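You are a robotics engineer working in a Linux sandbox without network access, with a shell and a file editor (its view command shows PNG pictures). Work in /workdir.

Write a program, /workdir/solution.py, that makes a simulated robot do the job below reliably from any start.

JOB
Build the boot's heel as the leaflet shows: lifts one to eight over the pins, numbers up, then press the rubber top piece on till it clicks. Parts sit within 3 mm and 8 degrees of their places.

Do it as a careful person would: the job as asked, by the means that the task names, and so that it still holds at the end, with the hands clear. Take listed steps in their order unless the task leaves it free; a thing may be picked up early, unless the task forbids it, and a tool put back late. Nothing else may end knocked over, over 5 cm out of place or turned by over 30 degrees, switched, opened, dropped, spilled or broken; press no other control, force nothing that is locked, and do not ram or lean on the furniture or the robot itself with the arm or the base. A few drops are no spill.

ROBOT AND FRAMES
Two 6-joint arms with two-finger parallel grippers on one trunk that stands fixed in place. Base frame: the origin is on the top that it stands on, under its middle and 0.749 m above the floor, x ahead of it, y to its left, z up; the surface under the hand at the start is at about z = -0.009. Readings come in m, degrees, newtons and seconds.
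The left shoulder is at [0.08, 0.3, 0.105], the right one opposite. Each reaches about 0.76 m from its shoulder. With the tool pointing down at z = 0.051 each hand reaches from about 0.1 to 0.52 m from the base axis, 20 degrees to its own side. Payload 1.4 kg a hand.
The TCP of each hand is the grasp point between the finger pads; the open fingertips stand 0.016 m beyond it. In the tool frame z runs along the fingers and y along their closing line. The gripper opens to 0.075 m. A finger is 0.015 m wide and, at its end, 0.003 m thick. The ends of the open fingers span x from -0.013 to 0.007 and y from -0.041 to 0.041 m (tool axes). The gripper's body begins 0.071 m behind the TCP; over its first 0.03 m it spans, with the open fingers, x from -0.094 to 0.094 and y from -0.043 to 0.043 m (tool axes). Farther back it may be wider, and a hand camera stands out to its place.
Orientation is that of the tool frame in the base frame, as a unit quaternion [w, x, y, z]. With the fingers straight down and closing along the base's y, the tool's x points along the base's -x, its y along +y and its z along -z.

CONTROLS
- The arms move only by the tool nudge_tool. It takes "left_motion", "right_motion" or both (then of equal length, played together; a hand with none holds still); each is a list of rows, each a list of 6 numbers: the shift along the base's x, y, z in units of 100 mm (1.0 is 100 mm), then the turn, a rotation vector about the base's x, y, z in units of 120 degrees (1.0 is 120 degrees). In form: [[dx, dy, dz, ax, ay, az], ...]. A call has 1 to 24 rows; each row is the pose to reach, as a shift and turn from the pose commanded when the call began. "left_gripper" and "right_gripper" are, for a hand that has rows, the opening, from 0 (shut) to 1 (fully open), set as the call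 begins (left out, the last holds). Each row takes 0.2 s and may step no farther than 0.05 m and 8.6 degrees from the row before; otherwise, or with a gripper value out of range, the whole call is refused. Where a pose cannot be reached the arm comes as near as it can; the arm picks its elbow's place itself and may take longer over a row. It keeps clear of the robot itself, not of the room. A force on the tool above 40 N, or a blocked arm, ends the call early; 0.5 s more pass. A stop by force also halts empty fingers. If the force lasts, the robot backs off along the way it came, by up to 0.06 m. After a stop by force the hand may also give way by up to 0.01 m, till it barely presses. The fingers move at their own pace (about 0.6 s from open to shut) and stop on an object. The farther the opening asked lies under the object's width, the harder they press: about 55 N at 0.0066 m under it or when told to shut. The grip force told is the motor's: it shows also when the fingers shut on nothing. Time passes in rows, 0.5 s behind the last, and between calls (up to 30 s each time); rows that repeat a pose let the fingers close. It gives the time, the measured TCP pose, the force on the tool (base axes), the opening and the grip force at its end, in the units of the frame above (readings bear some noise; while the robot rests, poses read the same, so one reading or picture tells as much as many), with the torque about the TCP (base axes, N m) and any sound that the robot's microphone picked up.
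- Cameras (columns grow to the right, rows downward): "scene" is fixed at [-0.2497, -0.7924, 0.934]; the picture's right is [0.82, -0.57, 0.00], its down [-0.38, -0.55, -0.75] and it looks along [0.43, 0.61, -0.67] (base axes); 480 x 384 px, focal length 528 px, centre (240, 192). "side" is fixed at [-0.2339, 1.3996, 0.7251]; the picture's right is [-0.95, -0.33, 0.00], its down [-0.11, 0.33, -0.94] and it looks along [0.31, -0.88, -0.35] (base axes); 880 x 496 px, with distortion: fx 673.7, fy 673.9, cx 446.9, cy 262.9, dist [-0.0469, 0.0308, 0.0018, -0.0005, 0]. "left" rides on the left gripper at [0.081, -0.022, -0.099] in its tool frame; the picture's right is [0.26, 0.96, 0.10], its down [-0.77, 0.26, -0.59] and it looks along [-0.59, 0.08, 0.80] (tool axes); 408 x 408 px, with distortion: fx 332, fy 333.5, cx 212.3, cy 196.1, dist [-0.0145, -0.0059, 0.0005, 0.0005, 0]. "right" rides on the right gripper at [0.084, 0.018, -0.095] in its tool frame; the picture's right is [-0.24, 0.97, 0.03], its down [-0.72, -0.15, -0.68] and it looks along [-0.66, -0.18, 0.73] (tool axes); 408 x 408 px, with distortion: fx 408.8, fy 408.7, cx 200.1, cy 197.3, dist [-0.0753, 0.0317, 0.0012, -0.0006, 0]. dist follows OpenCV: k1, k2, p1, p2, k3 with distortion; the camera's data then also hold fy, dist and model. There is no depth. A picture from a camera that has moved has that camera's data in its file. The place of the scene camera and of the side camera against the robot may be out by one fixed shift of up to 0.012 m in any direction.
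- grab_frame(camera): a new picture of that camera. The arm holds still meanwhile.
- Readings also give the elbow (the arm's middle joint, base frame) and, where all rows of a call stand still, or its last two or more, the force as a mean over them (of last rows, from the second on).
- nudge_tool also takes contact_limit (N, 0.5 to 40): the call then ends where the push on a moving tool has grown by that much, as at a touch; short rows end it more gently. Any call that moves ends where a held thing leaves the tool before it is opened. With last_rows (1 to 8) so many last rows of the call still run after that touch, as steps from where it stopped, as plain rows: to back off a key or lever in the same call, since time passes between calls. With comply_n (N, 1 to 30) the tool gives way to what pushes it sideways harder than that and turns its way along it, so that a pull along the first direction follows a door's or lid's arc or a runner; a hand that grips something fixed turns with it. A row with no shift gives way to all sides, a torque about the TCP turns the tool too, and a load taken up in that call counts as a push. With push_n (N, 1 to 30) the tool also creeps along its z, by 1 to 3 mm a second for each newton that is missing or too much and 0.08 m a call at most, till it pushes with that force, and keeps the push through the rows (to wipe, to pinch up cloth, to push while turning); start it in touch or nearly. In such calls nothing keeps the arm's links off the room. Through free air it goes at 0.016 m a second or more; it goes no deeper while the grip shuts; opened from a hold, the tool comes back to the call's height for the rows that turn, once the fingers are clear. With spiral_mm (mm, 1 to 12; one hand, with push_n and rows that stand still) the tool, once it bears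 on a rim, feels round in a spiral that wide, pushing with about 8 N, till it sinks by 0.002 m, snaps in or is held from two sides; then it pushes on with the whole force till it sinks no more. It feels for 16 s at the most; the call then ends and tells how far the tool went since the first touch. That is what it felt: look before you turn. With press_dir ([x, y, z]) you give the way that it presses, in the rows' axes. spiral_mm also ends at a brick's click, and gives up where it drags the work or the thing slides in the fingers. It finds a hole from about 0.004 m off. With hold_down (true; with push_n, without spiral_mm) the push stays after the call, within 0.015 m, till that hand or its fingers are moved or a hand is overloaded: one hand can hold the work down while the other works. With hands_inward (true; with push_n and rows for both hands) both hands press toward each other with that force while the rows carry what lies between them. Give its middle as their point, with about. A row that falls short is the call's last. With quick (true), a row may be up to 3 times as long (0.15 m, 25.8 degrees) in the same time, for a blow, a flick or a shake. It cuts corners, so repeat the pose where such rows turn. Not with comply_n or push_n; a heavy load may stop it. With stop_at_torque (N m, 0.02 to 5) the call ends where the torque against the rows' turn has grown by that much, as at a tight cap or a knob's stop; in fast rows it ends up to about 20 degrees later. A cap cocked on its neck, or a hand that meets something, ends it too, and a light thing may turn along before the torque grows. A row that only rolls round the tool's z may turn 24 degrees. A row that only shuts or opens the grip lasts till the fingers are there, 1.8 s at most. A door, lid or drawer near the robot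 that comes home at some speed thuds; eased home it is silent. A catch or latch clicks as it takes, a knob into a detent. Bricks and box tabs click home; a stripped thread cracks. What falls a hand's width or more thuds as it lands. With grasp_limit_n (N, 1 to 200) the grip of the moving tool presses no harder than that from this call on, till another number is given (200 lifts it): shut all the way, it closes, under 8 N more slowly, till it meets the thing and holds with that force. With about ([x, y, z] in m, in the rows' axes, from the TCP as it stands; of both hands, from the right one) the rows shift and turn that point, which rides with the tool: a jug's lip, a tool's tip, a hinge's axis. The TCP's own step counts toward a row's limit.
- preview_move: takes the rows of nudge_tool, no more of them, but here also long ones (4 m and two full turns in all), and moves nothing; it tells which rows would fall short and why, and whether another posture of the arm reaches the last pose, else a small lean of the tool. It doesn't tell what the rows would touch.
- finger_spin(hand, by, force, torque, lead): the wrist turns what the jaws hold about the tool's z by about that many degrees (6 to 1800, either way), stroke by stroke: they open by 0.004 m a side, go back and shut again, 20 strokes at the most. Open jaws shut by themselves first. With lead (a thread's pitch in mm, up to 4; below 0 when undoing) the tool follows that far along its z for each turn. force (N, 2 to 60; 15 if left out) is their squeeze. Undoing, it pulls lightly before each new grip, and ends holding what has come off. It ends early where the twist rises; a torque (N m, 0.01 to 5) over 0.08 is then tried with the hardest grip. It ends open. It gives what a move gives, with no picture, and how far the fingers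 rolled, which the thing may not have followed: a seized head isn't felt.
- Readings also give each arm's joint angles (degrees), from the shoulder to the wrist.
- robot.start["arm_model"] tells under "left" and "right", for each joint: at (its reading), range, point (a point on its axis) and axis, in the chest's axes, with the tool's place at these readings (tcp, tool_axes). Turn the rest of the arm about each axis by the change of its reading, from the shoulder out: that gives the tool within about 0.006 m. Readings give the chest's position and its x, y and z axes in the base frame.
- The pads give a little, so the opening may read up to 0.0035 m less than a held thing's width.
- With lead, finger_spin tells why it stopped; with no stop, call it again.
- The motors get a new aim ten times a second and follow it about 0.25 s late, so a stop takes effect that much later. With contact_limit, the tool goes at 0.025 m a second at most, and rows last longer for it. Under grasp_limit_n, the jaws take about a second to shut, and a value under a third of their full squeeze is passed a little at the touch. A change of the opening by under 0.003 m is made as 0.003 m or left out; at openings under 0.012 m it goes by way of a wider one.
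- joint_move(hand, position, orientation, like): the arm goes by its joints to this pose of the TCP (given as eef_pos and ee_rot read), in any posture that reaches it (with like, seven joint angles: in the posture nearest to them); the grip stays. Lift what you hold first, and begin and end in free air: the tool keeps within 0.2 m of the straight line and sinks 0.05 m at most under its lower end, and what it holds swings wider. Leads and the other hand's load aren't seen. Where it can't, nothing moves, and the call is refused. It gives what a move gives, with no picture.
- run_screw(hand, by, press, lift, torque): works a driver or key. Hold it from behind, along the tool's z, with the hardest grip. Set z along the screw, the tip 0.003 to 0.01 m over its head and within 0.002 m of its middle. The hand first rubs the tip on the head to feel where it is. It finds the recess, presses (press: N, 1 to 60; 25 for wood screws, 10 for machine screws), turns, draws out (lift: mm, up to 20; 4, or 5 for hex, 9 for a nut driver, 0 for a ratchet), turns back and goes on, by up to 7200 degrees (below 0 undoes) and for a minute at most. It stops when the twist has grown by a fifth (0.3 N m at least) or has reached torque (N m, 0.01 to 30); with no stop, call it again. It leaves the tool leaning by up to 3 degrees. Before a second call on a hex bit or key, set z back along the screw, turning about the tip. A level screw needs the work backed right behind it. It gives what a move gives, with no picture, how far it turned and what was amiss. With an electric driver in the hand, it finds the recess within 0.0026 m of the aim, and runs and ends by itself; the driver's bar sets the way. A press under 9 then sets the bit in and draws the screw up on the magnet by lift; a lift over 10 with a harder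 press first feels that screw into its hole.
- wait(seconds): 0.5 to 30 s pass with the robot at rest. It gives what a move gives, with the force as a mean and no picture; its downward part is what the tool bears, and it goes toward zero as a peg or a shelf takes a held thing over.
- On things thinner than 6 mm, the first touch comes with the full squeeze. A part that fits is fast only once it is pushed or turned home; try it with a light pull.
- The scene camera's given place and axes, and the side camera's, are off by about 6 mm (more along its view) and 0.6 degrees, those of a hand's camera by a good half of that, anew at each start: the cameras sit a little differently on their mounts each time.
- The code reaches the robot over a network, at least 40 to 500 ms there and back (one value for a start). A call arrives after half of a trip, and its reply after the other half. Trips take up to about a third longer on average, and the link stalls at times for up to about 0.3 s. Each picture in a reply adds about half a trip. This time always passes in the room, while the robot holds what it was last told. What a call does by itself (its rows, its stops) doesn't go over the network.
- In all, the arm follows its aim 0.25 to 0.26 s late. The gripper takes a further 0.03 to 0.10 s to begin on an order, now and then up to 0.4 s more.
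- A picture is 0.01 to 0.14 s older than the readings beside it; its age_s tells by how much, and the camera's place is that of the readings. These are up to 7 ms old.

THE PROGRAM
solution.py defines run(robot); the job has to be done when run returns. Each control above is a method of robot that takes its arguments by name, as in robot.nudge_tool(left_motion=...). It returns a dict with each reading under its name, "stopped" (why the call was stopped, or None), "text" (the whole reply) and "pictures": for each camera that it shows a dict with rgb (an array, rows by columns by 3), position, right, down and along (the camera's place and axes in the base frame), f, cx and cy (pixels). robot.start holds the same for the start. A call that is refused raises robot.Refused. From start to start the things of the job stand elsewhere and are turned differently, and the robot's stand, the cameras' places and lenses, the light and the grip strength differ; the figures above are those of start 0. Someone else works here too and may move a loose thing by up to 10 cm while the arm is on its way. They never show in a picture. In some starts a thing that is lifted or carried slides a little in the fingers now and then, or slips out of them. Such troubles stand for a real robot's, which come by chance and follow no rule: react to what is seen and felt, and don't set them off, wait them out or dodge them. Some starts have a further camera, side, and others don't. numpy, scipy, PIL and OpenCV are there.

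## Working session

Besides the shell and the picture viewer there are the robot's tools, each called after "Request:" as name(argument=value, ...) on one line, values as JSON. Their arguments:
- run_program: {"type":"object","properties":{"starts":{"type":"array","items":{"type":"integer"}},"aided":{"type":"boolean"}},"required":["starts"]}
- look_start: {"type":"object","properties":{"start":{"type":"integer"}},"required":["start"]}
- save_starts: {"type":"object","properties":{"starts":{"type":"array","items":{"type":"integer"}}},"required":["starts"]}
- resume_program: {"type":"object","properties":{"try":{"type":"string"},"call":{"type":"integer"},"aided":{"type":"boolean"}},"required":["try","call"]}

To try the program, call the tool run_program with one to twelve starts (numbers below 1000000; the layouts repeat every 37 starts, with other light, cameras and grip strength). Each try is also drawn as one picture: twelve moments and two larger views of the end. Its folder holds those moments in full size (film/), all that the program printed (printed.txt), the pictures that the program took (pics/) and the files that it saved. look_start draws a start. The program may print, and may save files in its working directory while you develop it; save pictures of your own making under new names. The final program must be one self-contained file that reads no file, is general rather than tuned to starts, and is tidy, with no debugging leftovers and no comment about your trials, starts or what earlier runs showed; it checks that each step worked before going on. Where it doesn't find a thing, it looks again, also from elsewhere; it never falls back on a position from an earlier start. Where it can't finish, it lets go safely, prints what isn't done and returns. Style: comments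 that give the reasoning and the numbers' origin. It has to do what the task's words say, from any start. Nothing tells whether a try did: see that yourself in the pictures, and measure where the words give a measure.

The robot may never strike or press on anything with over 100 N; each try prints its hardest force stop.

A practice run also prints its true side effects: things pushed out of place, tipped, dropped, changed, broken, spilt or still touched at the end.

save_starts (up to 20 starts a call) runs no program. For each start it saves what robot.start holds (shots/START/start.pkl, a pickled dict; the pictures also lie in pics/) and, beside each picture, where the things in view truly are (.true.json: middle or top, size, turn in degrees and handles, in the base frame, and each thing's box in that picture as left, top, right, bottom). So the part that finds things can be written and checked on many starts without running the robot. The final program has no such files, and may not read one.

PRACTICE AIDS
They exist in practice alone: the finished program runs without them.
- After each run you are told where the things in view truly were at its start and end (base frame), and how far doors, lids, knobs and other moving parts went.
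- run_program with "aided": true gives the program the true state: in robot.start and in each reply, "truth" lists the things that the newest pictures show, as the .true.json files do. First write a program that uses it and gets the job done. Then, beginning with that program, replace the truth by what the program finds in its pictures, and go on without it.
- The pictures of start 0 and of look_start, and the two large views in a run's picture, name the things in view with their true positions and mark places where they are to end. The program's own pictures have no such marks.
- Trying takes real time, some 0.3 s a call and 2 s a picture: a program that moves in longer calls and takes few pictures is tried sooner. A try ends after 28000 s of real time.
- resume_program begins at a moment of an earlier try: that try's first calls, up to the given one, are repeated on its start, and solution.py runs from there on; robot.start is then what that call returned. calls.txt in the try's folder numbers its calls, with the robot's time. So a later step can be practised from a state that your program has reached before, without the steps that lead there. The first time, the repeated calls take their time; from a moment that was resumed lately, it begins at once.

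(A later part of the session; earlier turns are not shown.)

```bash
cd /workdir/dev && wc -l src/*.py && grep preview ../runs/020_start1/trace.txt | head -5; tail -5 ../runs/020_start1/trace.txt
```

```text
  242 src/a_base.py
  431 src/b_see.py
  144 src/c_map.py
  174 src/d_arm.py
  246 src/e_bench.py
  452 src/f_job.py
 1689 total
  preview right hand would fall short: row 15 (row 15: joint 4 at its end (1 is at the shoulder); short by 0.02 m and 321.0 degrees; another posture of the arm reaches the last pose)
  preview right hand would fall short: row 15 (row 15: joint 4 at its end (1 is at the shoulder); short by 0.02 m and 321.0 degrees; another posture of the arm reaches the last pose)
  preview right hand would fall short: row 15 (row 15: joint 4 at its end (1 is at the shoulder); short by 0.024 m and 322.0 degrees; another posture of the arm reaches the last pose)
  preview right hand would fall short: row 16 (row 16: joint 4 at its end (1 is at the shoulder); short by 0.019 m and 319.0 degrees; another posture of the arm reaches the last pose)
  preview right hand would fall short: row 15 (row 15: joint 4 at its end (1 is at the shoulder); short by 0.024 m and 328.0 degrees; another posture of the arm reaches the last pose)
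  preview right hand would fall short: row 15 (row 15: joint 4 at its end (1 is at the shoulder); short by 0.026 m and 344.0 degrees; another posture of the arm reaches the last pose)
  preview right hand would fall short: row 15 (row 15: joint 4 at its end (1 is at the shoulder); short by 0.026 m and 344.0 degrees; another posture of the arm reaches the last pose)
  preview right hand would fall short: row 15 (row 15: joint 4 at its end (1 is at the shoulder); short by 0.026 m and 344.0 degrees; another posture of the arm reaches the last pose)
  preview right hand would fall short: row 10 (row 10: joint 4 at its end (1 is at the shoulder); short by 0.035 m and 288.0 degrees; another posture of the arm reaches the last pose)
  !! travel there is no clear way (after v30)
```

```bash
cd /workdir/dev && cat src/a_base.py src/d_arm.py
```

```text
"""Stack a boot's heel: lifts one to eight over the two pins, then the rubber top piece.

The arms are soft and their readings are off by millimetres and degrees, so the program
  1. sweeps both hand cameras over the bench and finds the parts, the boot and the leaflet,
  2. fits the arms' errors and the things' places together to all that it has seen (Map),
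  3. takes each part by its edges, measures how it sits in the fingers, threads it on the pins
     and looks whether it lies home before it takes the next.
Lengths are in metres and angles in radians unless a name or a comment says otherwise.
"""
import collections
import contextlib
import copy
import functools
import itertools

import cv2
import numpy as np
from scipy import ndimage
from scipy.spatial import KDTree
from scipy.spatial.transform import Rotation

MM, DEG = 1e-3, np.pi / 180
UP = np.array([0.0, 0.0, 1.0])
HANDS = ("left", "right")

# The kit at its middle size, measured in rectified hand-camera pictures. It comes larger or
# smaller as a whole; Map fits that factor. A part's frame lies in its top face midway between
# the holes, with x toward the flat edge. The heel's frame lies likewise on the bare sole.
TOP = 9                                   # the top piece goes on like a ninth lift
HOLES = np.array([[-10.575, 0, 0], [10.575, 0, 0]]) * MM
HOLE_RADIUS = 2.8 * MM
FLAT_EDGE = 22.1 * MM                     # the same on all parts
LIFT_THICK, TOP_THICK = 5.75 * MM, 8.3 * MM
RIB_HEIGHT = 16.6 * MM                    # of the boards' ribs over the bench
SEAT_HEIGHT = 123.5 * MM                  # of the sole at the pins, over the bench
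PIN_LENGTH, PIN_RADIUS = 51.2 * MM, 2.0 * MM
SOLE = np.array([[-39, 0], [-32, -19], [-12, -30], [60, -33], [110, -37], [150, -30], [182, -13],
                 [194, 12], [182, 37], [150, 50], [115, 48], [75, 33], [50, 29], [-10, 30],
                 [-30, 21]]) * MM
LEAFLET_SIZE, LEAFLET_LEAN = (0.41, 0.30), 30 * DEG

# The printed numbers, one character a millimetre, with the flat edge to the right.
NUMBERS = """
...++++... ....++.... ..+++++... .....+++.. .++++++++. .......... ++++++++++ ..........
..+###+... ..+####+.. .+######.. ....+###.. .+#######+ ..+####+.. #########+ ..+####+..
.#####+... .+##++##+. +###+###+. ....+###.. .###+++++. .+##++##.. +########+ .###++##+.
+##+##+... .##+..+##. +##+.+###. ...+####.. .###...... .##+..++.. .....+###+ .##...+#+.
.+.+##+... ......+##. .++..+###. ..+#++##.. .###++++.. .##....... .....###+. .##...+#+.
...+##+... ......##+. ...++###+. ..++.+##.. .#######+. +#+.+++... ....+###+. .+#+..##+.
...+##+... .....+##.. ...####+.. .+#+..##.. .########+ +#######.. ...+###+.. ..+####+..
...+##+... ....+##+.. ...+####+. +#+..+##.. .++++++##+ +##+..+#+. ...+##+... .+##++##..
....##+... ...###.... .....+###. +#++++##+. ......+### +##...+##. ..+###+... +##...+##.
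...+##+... ..##+..... +++...###+ #########+ .++...+### +##...+##. ..+###+... +##...+##.
...+##+... .+#+...... ###+.+###+ +++++###+. +###+++##+ .##+..+#+. ..+##+.... +##...+##.
+########+ +###+++++. +#######+. .....+##.. .########+ .+##++##+. ..###+.... .##+.+##+.
+########+ +########. .+#####++. ......#+.. .+######+. ..+####+.. .+###+.... .+#####+..
.+++++++++ .......... ...++++... .......... ...++++... ....++.... ..+++..... ....++....
"""
NUMBER_MATCH = 0.86                       # on the pins the right number scores over 0.9

OPEN = 75 * MM
GIVE = 7 * MM                             # a full grip reads 2 mm under leather, 5 under rubber
# The hand in its tool frame, from the fingers' silhouettes; y counts outward from a pad.
FINGER_TIP = np.array([6.0, 1.0, 15.0]) * MM     # the corner that a hand camera sees as the tip
PAD_MIDDLE, PAD_END = np.array([0, 0, 12]) * MM, np.array([[6, 0, 15.5], [-7, 0, 15.5]]) * MM
FINGER_HULL = np.array([[6, 0, 15], [6, 3, 15], [-7, 0, 15], [23, 0, -52], [14, 12, -52],
                        [-54, 0, -52], [5, 28, -74]]) * MM
PAD_HULL = np.vstack([FINGER_HULL[:3], np.array([[11, 0, 2], [9, 5, 2], [-17, 0, 2]]) * MM])
GRIPPER_FRONT = np.array([[x, y, z] for x, z in ((-60, -83), (-10, -59), (-40, -160))
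                          for y in (-90, 0, 90)]) * MM


class Trouble(Exception):
    """A step did not work out; the text says how."""


def part_size(number):
    """Length, width and thickness: each part is a little smaller than the one before."""
    return np.array([(57.05 - 1.63 * (number - 1)) * MM, (54.97 - 2.04 * (number - 1)) * MM,
                     TOP_THICK if number == TOP else LIFT_THICK])


def part_outline(number, count=60):
    """Evenly spaced points and tangents round a part's top face: half an ellipse, two
    sides that close in by 0.75 mm, and the flat edge. The face ends 0.17 mm inside the width."""
    length, width, _ = part_size(number)
    half, waist = width / 2 - 0.17 * MM, -1.5 * MM
    turn = np.linspace(0, np.pi, 40)
    back = np.c_[waist - (length - FLAT_EDGE + waist) * np.sin(turn), half * np.cos(turn)]
    end = half - 0.75 * MM
    corner = np.array([[FLAT_EDGE - 1.5 * MM, -end], [FLAT_EDGE, 1.5 * MM - end]])
    ring = np.vstack([back, corner, corner[::-1] * [1, -1], back[:1]])
    run = np.r_[0, np.cumsum(norm(np.diff(ring, axis=0)))]
    spots = (np.arange(count) + 0.5) / count * run[-1]
    points, ahead = (np.c_[np.interp(s, run, ring[:, 0]), np.interp(s, run, ring[:, 1]), 0 * s]
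                     for s in (spots, spots + 0.1 * MM))
    return points, unit(ahead - points)


# ---------------------------------------------------------------------------------- geometry

def norm(vectors):
    return np.linalg.norm(vectors, axis=-1)


def unit(vectors):
    return vectors / (norm(vectors)[..., None] + 1e-12)


def rot(vector):
    return cv2.Rodrigues(np.asarray(vector, float))[0]


def rotvec(matrix):
    return Rotation.from_matrix(matrix).as_rotvec()


def pose(rotation=np.eye(3), place=(0, 0, 0)):
    frame = np.eye(4)
    frame[:3, :3], frame[:3, 3] = rotation, place
    return frame


def flat_pose(place, yaw=0.0):
    return pose(rot(UP * yaw), place)


def yaw_of(frame):
    return np.arctan2(frame[1, 0], frame[0, 0])


def tilt_of(frame):
    return np.arccos(np.clip(frame[2, 2], -1, 1))


def inv(frame):
    return pose(frame[:3, :3].T, -frame[:3, :3].T @ frame[:3, 3])


def apply(frame, points):
    return np.asarray(points) @ frame[:3, :3].T + frame[:3, 3]


def nudged(frame, change):
    """The frame shifted by change[:3] and turned about its own origin by change[3:]."""
    return pose(rot(change[3:]) @ frame[:3, :3], frame[:3, 3] + change[:3])


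def change_to(goal, frame):
    """The change for which nudged(frame, change) is the goal."""
    return np.r_[goal[:3, 3] - frame[:3, 3], rotvec(goal[:3, :3] @ frame[:3, :3].T)]


def raised(frame, height):
    return pose(frame[:3, :3], frame[:3, 3] + UP * height)


def grid(half_x, half_y, step):
    """Points of the plane z = 0, laid out like a picture taken from above."""
    nx, ny = round(half_x / step), round(half_y / step)
    x, y = np.meshgrid(np.arange(-nx, nx + 1) * step, np.arange(ny, -ny - 1, -1) * step)
    return np.dstack([x, y, 0 * x])


def circle(radius, count):
    turn = np.arange(count) * 2 * np.pi / count
    return radius * np.c_[np.cos(turn), np.sin(turn), 0 * turn]


def blur(image, sigma):
    return cv2.GaussianBlur(np.asarray(image, np.float32), (0, 0), sigma)


def peaks(score, spacing, least):
    """Indices of the local maxima above `least`, best first."""
    found = np.argwhere((score == ndimage.maximum_filter(score, spacing)) & (score > least))
    return [tuple(index) for index in found[np.argsort(-score[tuple(found.T)])]]


def read_tool(reply, hand):
    w, x, y, z = reply[hand + "_ee_rot"]
    return pose(Rotation.from_quat([x, y, z, w]).as_matrix(), reply[hand + "_eef_pos"])


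def camera_pose(picture):
    axes = np.array([picture["right"], picture["down"], picture["along"]], float).T
    u, _, vt = np.linalg.svd(axes)
    return pose(u @ vt, picture["position"])


class Chain:
    """One arm's kinematics as its motors read them."""

    REAL = [0, 1, 3, 4, 5, 6]             # the model's third joint is a dummy

    def __init__(self, start, hand):
        model = start["arm_model"][hand]
        chest = pose(np.array(start["chest axes"]).T, start["chest position"])
        self.hand = hand
        self.at = np.radians(model["at"])[self.REAL]
        self.low, self.high = np.radians(model["range"])[self.REAL].T
        self.points = apply(chest, np.array(model["point"])[self.REAL])
        self.axes = unit(np.array(model["axis"])[self.REAL] @ chest[:3, :3].T)
        self.tool = read_tool(start, hand)
        self.mount = inv(self.tool) @ camera_pose(start["pictures"][hand])
        self.seeds = np.radians([[swing, 25, 75, 75, 90, roll] for swing in range(-120, 151, 30)
                                 for roll in (-80, 0, 80)])
        self.seed_tools = np.array([self.fk(q) for q in self.seeds])

    def links(self, q):
        """The tool's frame, and each joint's point and axis."""
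        frame, points, axes = np.eye(4), [], []
        for point, axis, turn in zip(self.points, self.axes, q - self.at):
            points.append(apply(frame, point))
            axes.append(frame[:3, :3] @ axis)
            turned = rot(axis * turn)
            frame = frame @ pose(turned, point - turned @ point)
        return frame @ self.tool, np.array(points), np.array(axes)

    def fk(self, q):
        return self.links(q)[0]

    def jacobian(self, q, point=None):
        tool, points, axes = self.links(q)
        point = tool[:3, 3] if point is None else point
        return np.vstack([np.cross(axes, point - points).T, axes.T])

    def ik(self, goal, q=None):
        """The joint angles for this tool frame, near q if given; None where there are none."""
        if q is None:
            q = self.seeds[(((self.seed_tools - goal) * [1, 1, 1, 20]) ** 2).sum((1, 2)).argmin()]
        for _ in range(25):
            tool, points, axes = self.links(q)
            miss = change_to(goal, tool)
            if np.abs(miss).max() < 2e-5:
                return q
            jac = np.vstack([np.cross(axes, tool[:3, 3] - points).T, axes.T])
            step = np.linalg.solve(jac.T @ jac + 1e-5 * np.eye(6), jac.T @ miss)
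            q = q + step * min(1, 0.5 / np.abs(step).max())
        return None


# ---------------------------------------------------------------------------------- the arms

class Stopped(Trouble):
    """The robot ended a move early."""


class Arm(Chain):
    """Moves one arm to true poses. `q` holds the commanded joint angles."""

    # How far each joint rests behind its command, from slow ramps in free air.
    FRICTION = np.array([0.3, 1.0, 0.5, 0.65, 0.55, 0.45]) * DEG
    # Balls (x, y, z, radius) that cover the gripper's body and its two triangular fingers.
    BALLS = np.array([[x, side * y, z, radius] for side in (-1, 1) for x, y, z, radius in (
        (-44, 0, -125, 48), (-50, 30, -95, 34), (-8, 50, -50, 22), (-78, 55, -62, 14),
        (-48, 46, -32, 10))]) * MM

    def __init__(self, robot, hand, world):
        super().__init__(robot.start, hand)
        self.robot, self.world = robot, world
        self.q, self.reply = self.at, robot.start
        self.clicked = False

    def read(self, name):
        return np.asarray(self.reply[f"{self.hand}_{name}"], float)

    def joints(self):
        return np.radians(self.read("joint angles"))[self.REAL]

    def where(self):
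        """The tool's true frame now."""
        q = self.joints()
        tool = self.world.true_tool(self, q, q - self.q)
        return pose(tool[:3, :3], tool[:3, 3] + self.read("eef_pos") - self.fk(q)[:3, 3])

    def solve(self, goal, q=None):
        """The joint angles that put the tool truly at this frame, or None."""
        q = self.ik(goal) if q is None else q
        for _ in range(2):
            if q is not None:
                q = self.ik(self.fk(q) @ inv(self.world.true_tool(self, q)) @ goal, q)
        return q

    def aim(self, goal, q=None):
        """Likewise, but also None beyond a joint's range."""
        q = self.solve(goal, q)
        return q if q is not None and self.slack(q) > 0 else None

    def slack(self, q):
        return min((q - self.low).min(), (self.high - q).min())

    def balls(self, q, more=np.zeros((0, 4))):
        """Balls that cover the hand, its camera, the wrist and the forearm, and `more` balls
        that ride with the tool: x, y, z, radius, and the distance from the upper arm."""
        (read, joints, _), tool = self.links(q), self.world.true_tool(self, q)
        hand = np.vstack([self.BALLS, np.r_[apply(self.mount, -0.012 * UP), 0.024],
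                          np.r_[apply(inv(read), joints[4]), 0.048], more])
        own = norm(apply(read, hand[:, None, :3]) - np.linspace(joints[1], joints[2], 12)).min(1)
        return np.vstack([np.c_[apply(tool, hand[:, :3]), hand[:, 3], own - 0.034],
                          np.c_[np.linspace(joints[2], joints[3], 4), [[0.045, 1]] * 4]])

    def rows(self, path):
        """The argument for nudge_tool that runs through these joint angles."""
        rows = np.array([change_to(self.fk(q), self.fk(self.q)) for q in path])
        return {self.hand + "_motion": (rows / np.repeat([0.1, 120 * DEG], 3)).tolist()}

    def preview(self, path):
        """What the robot, which keeps an arm well off its own body, says of this path."""
        try:
            return self.robot.preview_move(**self.rows(path[::-(len(path) // 24 + 1)][::-1]))["text"]
        except self.robot.Refused as refusal:
            return str(refusal)

    def send(self, path, opening=None, **options):
        """Run through these joint angles, one row of nudge_tool each."""
        if opening is not None:
            options[self.hand + "_gripper"] = float(np.clip(opening / OPEN, 0, 1))
        for first in range(0, len(path), 24):
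            piece = path[first:first + 24]
            try:
                self.reply, self.q = self.robot.nudge_tool(**self.rows(piece), **options), piece[-1]
            except self.robot.Refused as refusal:
                raise Trouble(f"a move was refused ({refusal})") from refusal
            heard = self.reply["text"].partition("heard:")[2].split("\n")[0]
            self.clicked |= "snap" in heard or "click" in heard
            why = self.reply["stopped"]
            behind = norm(self.fk(self.q)[:3, 3] - self.read("eef_pos"))
            if why or (behind > 35 * MM and "push_n" not in options):
                self.relax()
                raise Stopped((why or "the arm falls short").split(";")[0])

    def relax(self):
        """Make the measured pose the commanded one. A push leaves the command centimetres
        beyond the work, and the hand would plunge there as soon as it opened."""
        if "is now the measured one" not in (self.reply["stopped"] or ""):
            position, orientation, like = (self.read(name).tolist()
                                           for name in ("eef_pos", "ee_rot", "joint angles"))
            try:
                self.robot.joint_move(hand=self.hand, position=position, orientation=orientation,
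                                      like=like)
            except self.robot.Refused:    # a stop at a touch also takes the command back
                self.robot.nudge_tool(**{self.hand + "_motion": [[0, 0, -0.1, 0, 0, 0]]},
                                      contact_limit=0.5)
        self.q = self.joints()

    def route(self, *stops):
        """Joint angles from here through the stops, in steps short enough for one row each.
        Each stop is repeated, as the trailing arm would cut the corner."""
        path = [self.q]
        for stop in stops:
            speeds = [self.jacobian(q) @ (stop - path[-1]) for q in np.linspace(path[-1], stop, 9)]
            count = int(max(max(norm(v[:3]) / 0.042, norm(v[3:]) / (7.5 * DEG)) for v in speeds))
            path += [*np.linspace(path[-1], stop, count + 2)[1:], stop]
        return path[1:]

    def stroke(self, q, height, step):
        """Joint angles that take the tool straight up or down from q, as well as they can."""
        tool, path = self.world.true_tool(self, q), [q]
        for level in np.linspace(0, height, int(abs(height) / step) + 2)[1:]:
            ahead = self.solve(raised(tool, level), path[-1])
            path.append(path[-1] if ahead is None else np.clip(ahead, self.low, self.high))
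        return path[1:]

    def rise(self, height, step=8 * MM, **options):
        self.send(self.stroke(self.q, height, step), **options)

    def lower(self, height):
        """Go straight down to this height, or till the hand rests with a newton or two."""
        self.rise(height - self.where()[2, 3], 2.5 * MM)
        for _ in range(3):
            if self.where()[2, 3] > height + 0.8 * MM:
                self.rise(-2 * MM, MM)

    def grip(self, opening):
        self.send([self.q] * 5, opening)

    def press(self, *forces, **options):
        """Push straight down with each force in turn, till something clicks or gives way."""
        try:
            for force in forces:
                self.send([self.q] * 12, push_n=force, press_dir=[0, 0, -1], **options)
                if self.clicked:
                    break
            self.relax()
        except Stopped:
            pass
        self.send([self.q])

    def land(self, goal, within=0.6 * MM):
        """Come down to a true tool frame. The joints stick, so small corrections do nothing or
        jump; instead the same run-in, in which every joint moves, is repeated with the last
        miss added to it. A stroke on down from here keeps its line."""
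        end = self.aim(goal, self.q)
        if end is None:
            raise Trouble("a pose is out of reach")
        travel = end - self.stroke(end, 15 * MM, 15 * MM)[-1]
        way = np.where(abs(travel) > 0.1 * DEG, np.sign(travel), np.sign(end - self.seeds[13]))
        run_in = way * np.maximum(abs(travel), 2 * self.FRICTION + 0.6 * DEG)
        end = end + way * self.FRICTION
        for gain in (1, 0.7, 0.5, 0.5, 0.4, 0.4):
            path = [end - run_in * share for share in (1, 1, 0.75, 0.5, 0.3, 0.12, 0, 0)]
            self.send(self.route(path[0])[:-1] + path)
            miss = change_to(goal, self.where())
            if norm(miss[:3]) > 15 * MM:  # as where the robot keeps the hand off its own base
                raise Trouble("the hand does not get there")
            if norm(miss[:2]) < within and abs(miss[2]) < 3 * within:
                break
            end = end + gain * np.linalg.solve(self.jacobian(end), miss)
            end = np.clip(end, self.low, self.high)

    def look(self):
        picture = self.robot.grab_frame(camera=self.hand)["pictures"][self.hand]
        return View(picture, self, self.joints(), self.joints() - self.q, self.read("width"))
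```

```bash
cd /workdir/dev && cat src/e_bench.py
```

```text
# ---------------------------------------------------------------------------------- the bench

def high_posture(swing, side=1, reach=0):
    """Joint angles that hold the hand over all on the bench, with its camera looking down."""
    return np.radians([swing, -25 + reach, 92 - reach, 85, 90 - 38 * side, 112 * side])


def sweep_postures(reach=0):
    """High postures all round an arm: out with the wrist rolled one way, back with it the other."""
    return [high_posture(swing, side, reach)
            for side, swings in ((1, range(-70, 93, 27)), (-1, range(115, -48, -27)))
            for swing in swings]


def tool_axes(heading, lean):
    """The tool pointing down with its camera behind it, then leant so that it points ahead."""
    return rot(UP * heading) @ rot([0, -lean, 0]) @ np.diag([-1.0, 1, -1])


class Bench:
    """Knows where things are, keeps that up to date, and moves the arms among them."""

    PARK = high_posture(-70)

    def __init__(self, robot):
        self.map = Map()
        self.arms = [Arm(robot, hand, self.map) for hand in HANDS]
        self.parts = {}                   # the loose parts, by their numbers
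        self.homes = []                   # the lifts as they first lay, along the boards' ribs
        self.heel = self.leaflet = self.bare_spots = self.clutter = None
        self.stacked = 0                  # how many parts lie home on the heel
        self.held = None                  # the held part's frame, in the tool's frame

    def survey(self):
        """Sweep both cameras over the bench, one arm at a time, and find everything."""
        for arm in self.arms:
            lifted = pose(rot(-0.4 * arm.axes[1]) @ arm.tool[:3, :3], arm.tool[:3, 3] + 0.12 * UP)
            arm.send(arm.route(np.clip(arm.ik(lifted, arm.q), arm.low, arm.high), self.PARK), OPEN)
        views = []
        for arm in self.arms:
            sweep = list(self.sweep(arm))
            self.map.fingertips[arm.hand] = sweep[0], find_fingertips(sweep)
            views += sweep
        self.map.fit()
        for view in views:
            self.map.add(view)
            self.note_lifts(view, 0.12)   # unfitted, the arms disagree by up to 0.08 m
        for tolerance in (1000, 100, 20):
            self.map.fit(2, tolerance)
        self.refit(views)
        if not self.parts:
            raise Trouble("no lift is in sight")
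        places = np.array([thing.frame[:3, 3] for thing in self.parts.values()])
        middle = (places.min(0) + places.max(0)) / 2      # the boot stands between the boards
        middle[2] = self.map.bench + SEAT_HEIGHT * self.map.scale
        self.heel = Thing(find_heel(views, middle, self.map.scale), SEAT_HEIGHT, 3 * MM)
        self.leaflet = find_leaflet(views, self.map.bench)[1]
        for view in views:
            self.note_top_piece(view)
        self.refit(views)
        self.homes = [thing for number, thing in self.parts.items() if number != TOP]
        self.chart_mat(views)

    def chart_mat(self, views):
        """Find bare spots to lay a part on, and what else stands about (a shoe, a tin)."""
        places = grid(0.4, 0.8, 0.01) + [0.4, 0, self.map.bench]
        bare = ndimage.distance_transform_edt(mat_counts(views, places)[1] > 0) > 6.5
        for foot, radius in [(np.zeros(3), 0.14)] + [(arm.points[0], 0.21) for arm in self.arms]:
            bare &= norm(places - foot) > radius
        self.bare_spots = places[::5, ::5][bare[::5, ::5]]
        shown, mat = mat_counts(views, places + 0.05 * UP)
        solid = places[ndimage.binary_erosion((shown > 1) & (mat == 0)) & (places[..., 0] > 0.25)]
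        known = [thing.frame[:3, 3] for thing in self.parts.values()]
        known += list(apply(self.heel.frame, [[x, 0, -SEAT_HEIGHT] for x in (-0.03, 0.08, 0.18)]))
        before = apply(inv(self.leaflet), solid)
        solid = solid[(norm(solid[:, None] - known).min(1) > 0.11)
                      & ((before[:, 0] < -0.06) | (abs(before[:, 1]) > 0.25))]
        self.clutter = KDTree(solid[:, :2])

    def sweep(self, arm):
        self.park_other(arm)
        for q in sweep_postures():
            arm.send(arm.route(q))
            yield arm.look()

    def planes(self, view, height):
        """Where to seek a part, as (level frame, reach): at this height in the middle of the
        view, and on the boot's sole, where it may have fallen."""
        camera, along = view.pose[:3, 3], view.pose[:3, 2]
        drop = camera[2] - self.map.bench - height * self.map.scale
        ahead = along * [1, 1, 0] * drop / max(-along[2], 0.5)
        yield flat_pose(camera + ahead - UP * drop), np.clip(norm(ahead) + 0.7 * drop, 0.1, 0.3)
        if self.homes and camera[2] > self.heel.frame[2, 3] + 0.08:
            yield self.heel.frame @ pose(place=[0.09, 0, 0.018]), 0.13

    def lying_at(self, frame, *leeways):
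        return Thing(frame, (frame[2, 3] - self.map.bench) / self.map.scale, *leeways)

    def note(self, view, number, frame, sighting, gate):
        """Book a sighting. A part that is no longer where it was starts afresh; after the
        survey that means it was moved or has fallen, and may lie anyhow."""
        thing = self.parts.get(number)
        if (thing is None or abs(yaw_of(inv(thing.frame) @ frame)) > 25 * DEG
                or norm((frame - thing.frame)[:3, 3]) > gate + 2 * thing.leeway):
            self.parts[number] = self.lying_at(frame, *((20 * MM, 4 * DEG) if self.homes else ()))
        view.sightings.append((self.parts[number], sighting))

    def note_lifts(self, view, gate=15 * MM):
        """Seek lifts under the camera, and farther off where the map has one."""
        areas = list(self.planes(view, RIB_HEIGHT + LIFT_THICK))[::-1]
        areas += [(thing.frame, 30 * MM + thing.leeway) for thing in self.parts.values()
                  if view.shows(view.project(thing.frame[:3, 3]))]
        found = {}
        for plane, reach in areas:
            found.update(find_lifts(view, plane, reach))
        for number, (frame, scale) in found.items():
            if number > self.stacked:
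                self.note(view, number, frame, hole_sighting(view, frame, scale), gate)

    def note_upturned_lift(self, view, number):
        for plane, reach in self.planes(view, LIFT_THICK):
            lift = find_upturned_lift(view, plane, reach, number)
            if lift is not None:
                self.note(view, number, lift[0], hole_sighting(view, *lift), 15 * MM)
                break

    def note_top_piece(self, view):
        for plane, reach in self.planes(view, TOP_THICK):
            frame = find_top_piece(view, plane, reach, self.map.scale)
            if frame is not None:
                self.note(view, TOP, frame, part_sighting(view, frame, self.map.scale, TOP), 20 * MM)
                break

    def refit(self, views):
        """Fit the map. Where one of these views still disagrees on a part, the part has moved."""
        self.map.fit()
        numbers, moved = {thing: number for number, thing in self.parts.items()}, False
        for view in views:
            for index, (thing, sighting) in enumerate(view.sightings):
                miss = sighting.misfit(view, thing.frame, self.map.scale)[0]
                if thing in numbers and np.mean(abs(miss)) > 3:
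                    self.parts[numbers[thing]], moved = copy.copy(thing), True
                    view.sightings[index] = self.parts[numbers[thing]], sighting
        if moved:
            self.map.fit(4)

    def boxes(self):
        """What the arms must keep off: (frame, lowest corner, highest corner), corners in mm."""
        ground, heel = flat_pose(UP * self.map.bench), self.heel.frame
        yield ground, (-999, -999, -99), (999, 999, 0)
        yield ground, (-60, -55, 0), (50, 55, 70)                 # the foot of the camera's pole
        yield ground, (-200, -25, 0), (20, 25, 500)
        for foot in (flat_pose(arm.points[0] * [1, 1, 0]) for arm in self.arms):
            yield foot, (-45, -45, 0), (45, 45, 140)              # an arm's column and its plate
            yield foot, (-36, -100, 0), (36, 100, 25)
        yield heel, (-40, -32, -140), (50, 32, 0)                 # the boot's leg
        yield heel, (-30, -24, 0), (22, 24, 6 * self.stacked)     # the lifts on it
        yield heel, (-13, -2, 0), (13, 2, 52)                     # the pins
        yield heel, (50, -38, -60), (165, 52, 26)                 # the foot
        yield heel, (165, -22, -35), (196, 45, 30)                # the toe
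        yield heel, (-55, -42, -140), (150, 42, -120)             # the stand's plate
        yield self.leaflet @ pose(rot([0, LEAFLET_LEAN, 0])), (0, -225, 0), (10, 225, 325)
        for number, thing in self.parts.items():
            if number != TOP:
                yield thing.frame, (-33, -27, -22), (23, 27, 0)

    def room(self, balls):
        """The gap between each of these balls and the nearest thing on the bench."""
        centres = balls[..., :3]
        over = np.maximum(centres[..., 2] - 0.13, 0)              # the tin is the tallest clutter
        gaps = np.minimum(balls[..., 4], np.hypot(self.clutter.query(centres[..., :2])[0], over))
        for frame, *corners in self.boxes():
            local, (low, high) = apply(inv(frame), centres), np.array(corners) * MM * self.map.scale
            out = np.maximum(low - local, local - high)
            gaps = np.minimum(gaps, norm(np.maximum(out, 0)) + np.minimum(out.max(-1), 0))
        return gaps - balls[..., 3]

    def ways(self, arm, goal):
        """Pairs of postures by way of which the arm and what it holds keep clear, best first."""
        load = np.array([[0, -39, 10, 8], [0, 39, 10, 8]]) * MM   # the fingertips
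        if self.held is not None:
            rim = apply(self.held, circle(21 * MM, 8) - np.array([5, 0, 3]) * MM)
            load = np.c_[rim, np.full(8, 9 * MM)]

        @functools.lru_cache(None)
        def leg(start, end):
            """The cost of a leg, which trades its length for some 35 mm of room, and its room."""
            balls = np.array([arm.balls(q, load) for q in np.linspace(start, end, 6)])
            room = self.room(np.linspace(balls[:-1], balls[1:], 5))
            lengths = norm(np.diff(balls[..., :3], axis=0))
            return ((np.exp(-room / (7 * MM)) + 0.002) * lengths).sum(), room.min()

        def legs(*stops):
            stops = [tuple(q) for q in stops]
            return np.array([leg(*pair) for pair in zip(stops, stops[1:])]).T

        def cost(way):
            return legs(arm.q, *way, goal)[0].sum()

        def above(q):
            upright = (np.radians([0, -15, 80, 85, 90, 0]) - q) * [0, 1, 1, 1, 1, 0]
            return [q, *arm.stroke(q, 0.16, 0.06), q + 0.5 * upright, q + upright]
        ways = sorted(map(np.array, itertools.product(above(arm.q), above(goal))), key=cost)
        best, chance = ways[0], np.random.default_rng(0)
        for _ in range(60):
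            if legs(arm.q, *best, goal)[1].min() > 30 * MM:
                break
            other = best + chance.normal(0, 6 * DEG, best.shape) * chance.permutation([[0], [1]])
            best = min(best, np.clip(other, arm.low + DEG, arm.high - DEG), key=cost)
        least = min(*legs(arm.q, arm.q, goal, goal)[1, ::2], 0) - 5 * MM
        return [way for way in [best] + ways if legs(arm.q, *way, goal)[1].min() > least]

    def travel(self, arm, goal, opening=None):
        """Go to these joint angles by the best way that the robot too finds clear."""
        if goal is None:
            raise Trouble("a pose is out of reach")
        for way in self.ways(arm, goal)[:20]:
            path = arm.route(*way, goal)
            if "fall short" not in arm.preview(path):
                return arm.send(path, opening)
        raise Trouble("there is no clear way")

    def park_other(self, arm):
        for other in self.arms:
            if other is not arm and other.q is not self.PARK:
                if self.heel is None:
                    other.send(other.route(self.PARK))
                else:
                    self.travel(other, self.PARK)
                other.q = self.PARK

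    def viewpoints(self, arm, point, distance):
        """Joint angles from which the camera sees a point just past the fingertips, one for
        each side that the arm can look from."""
        camera = self.map.mount(arm)[:3, 3]
        target = camera + distance * unit(30 * MM * UP - camera)
        outward = point - arm.points[0]
        for roll in np.array([-90, -45, 0, 45, 90]) * DEG:
            for lean in np.array([0, 10, 20, 30, 40]) * DEG:
                axes = tool_axes(np.arctan2(outward[1], outward[0]) + roll, lean)
                q = arm.aim(pose(axes, point - axes @ target))
                if q is not None and arm.slack(q) > 2 * DEG and self.room(arm.balls(q)).min() > 15 * MM:
                    yield q
                    break
```

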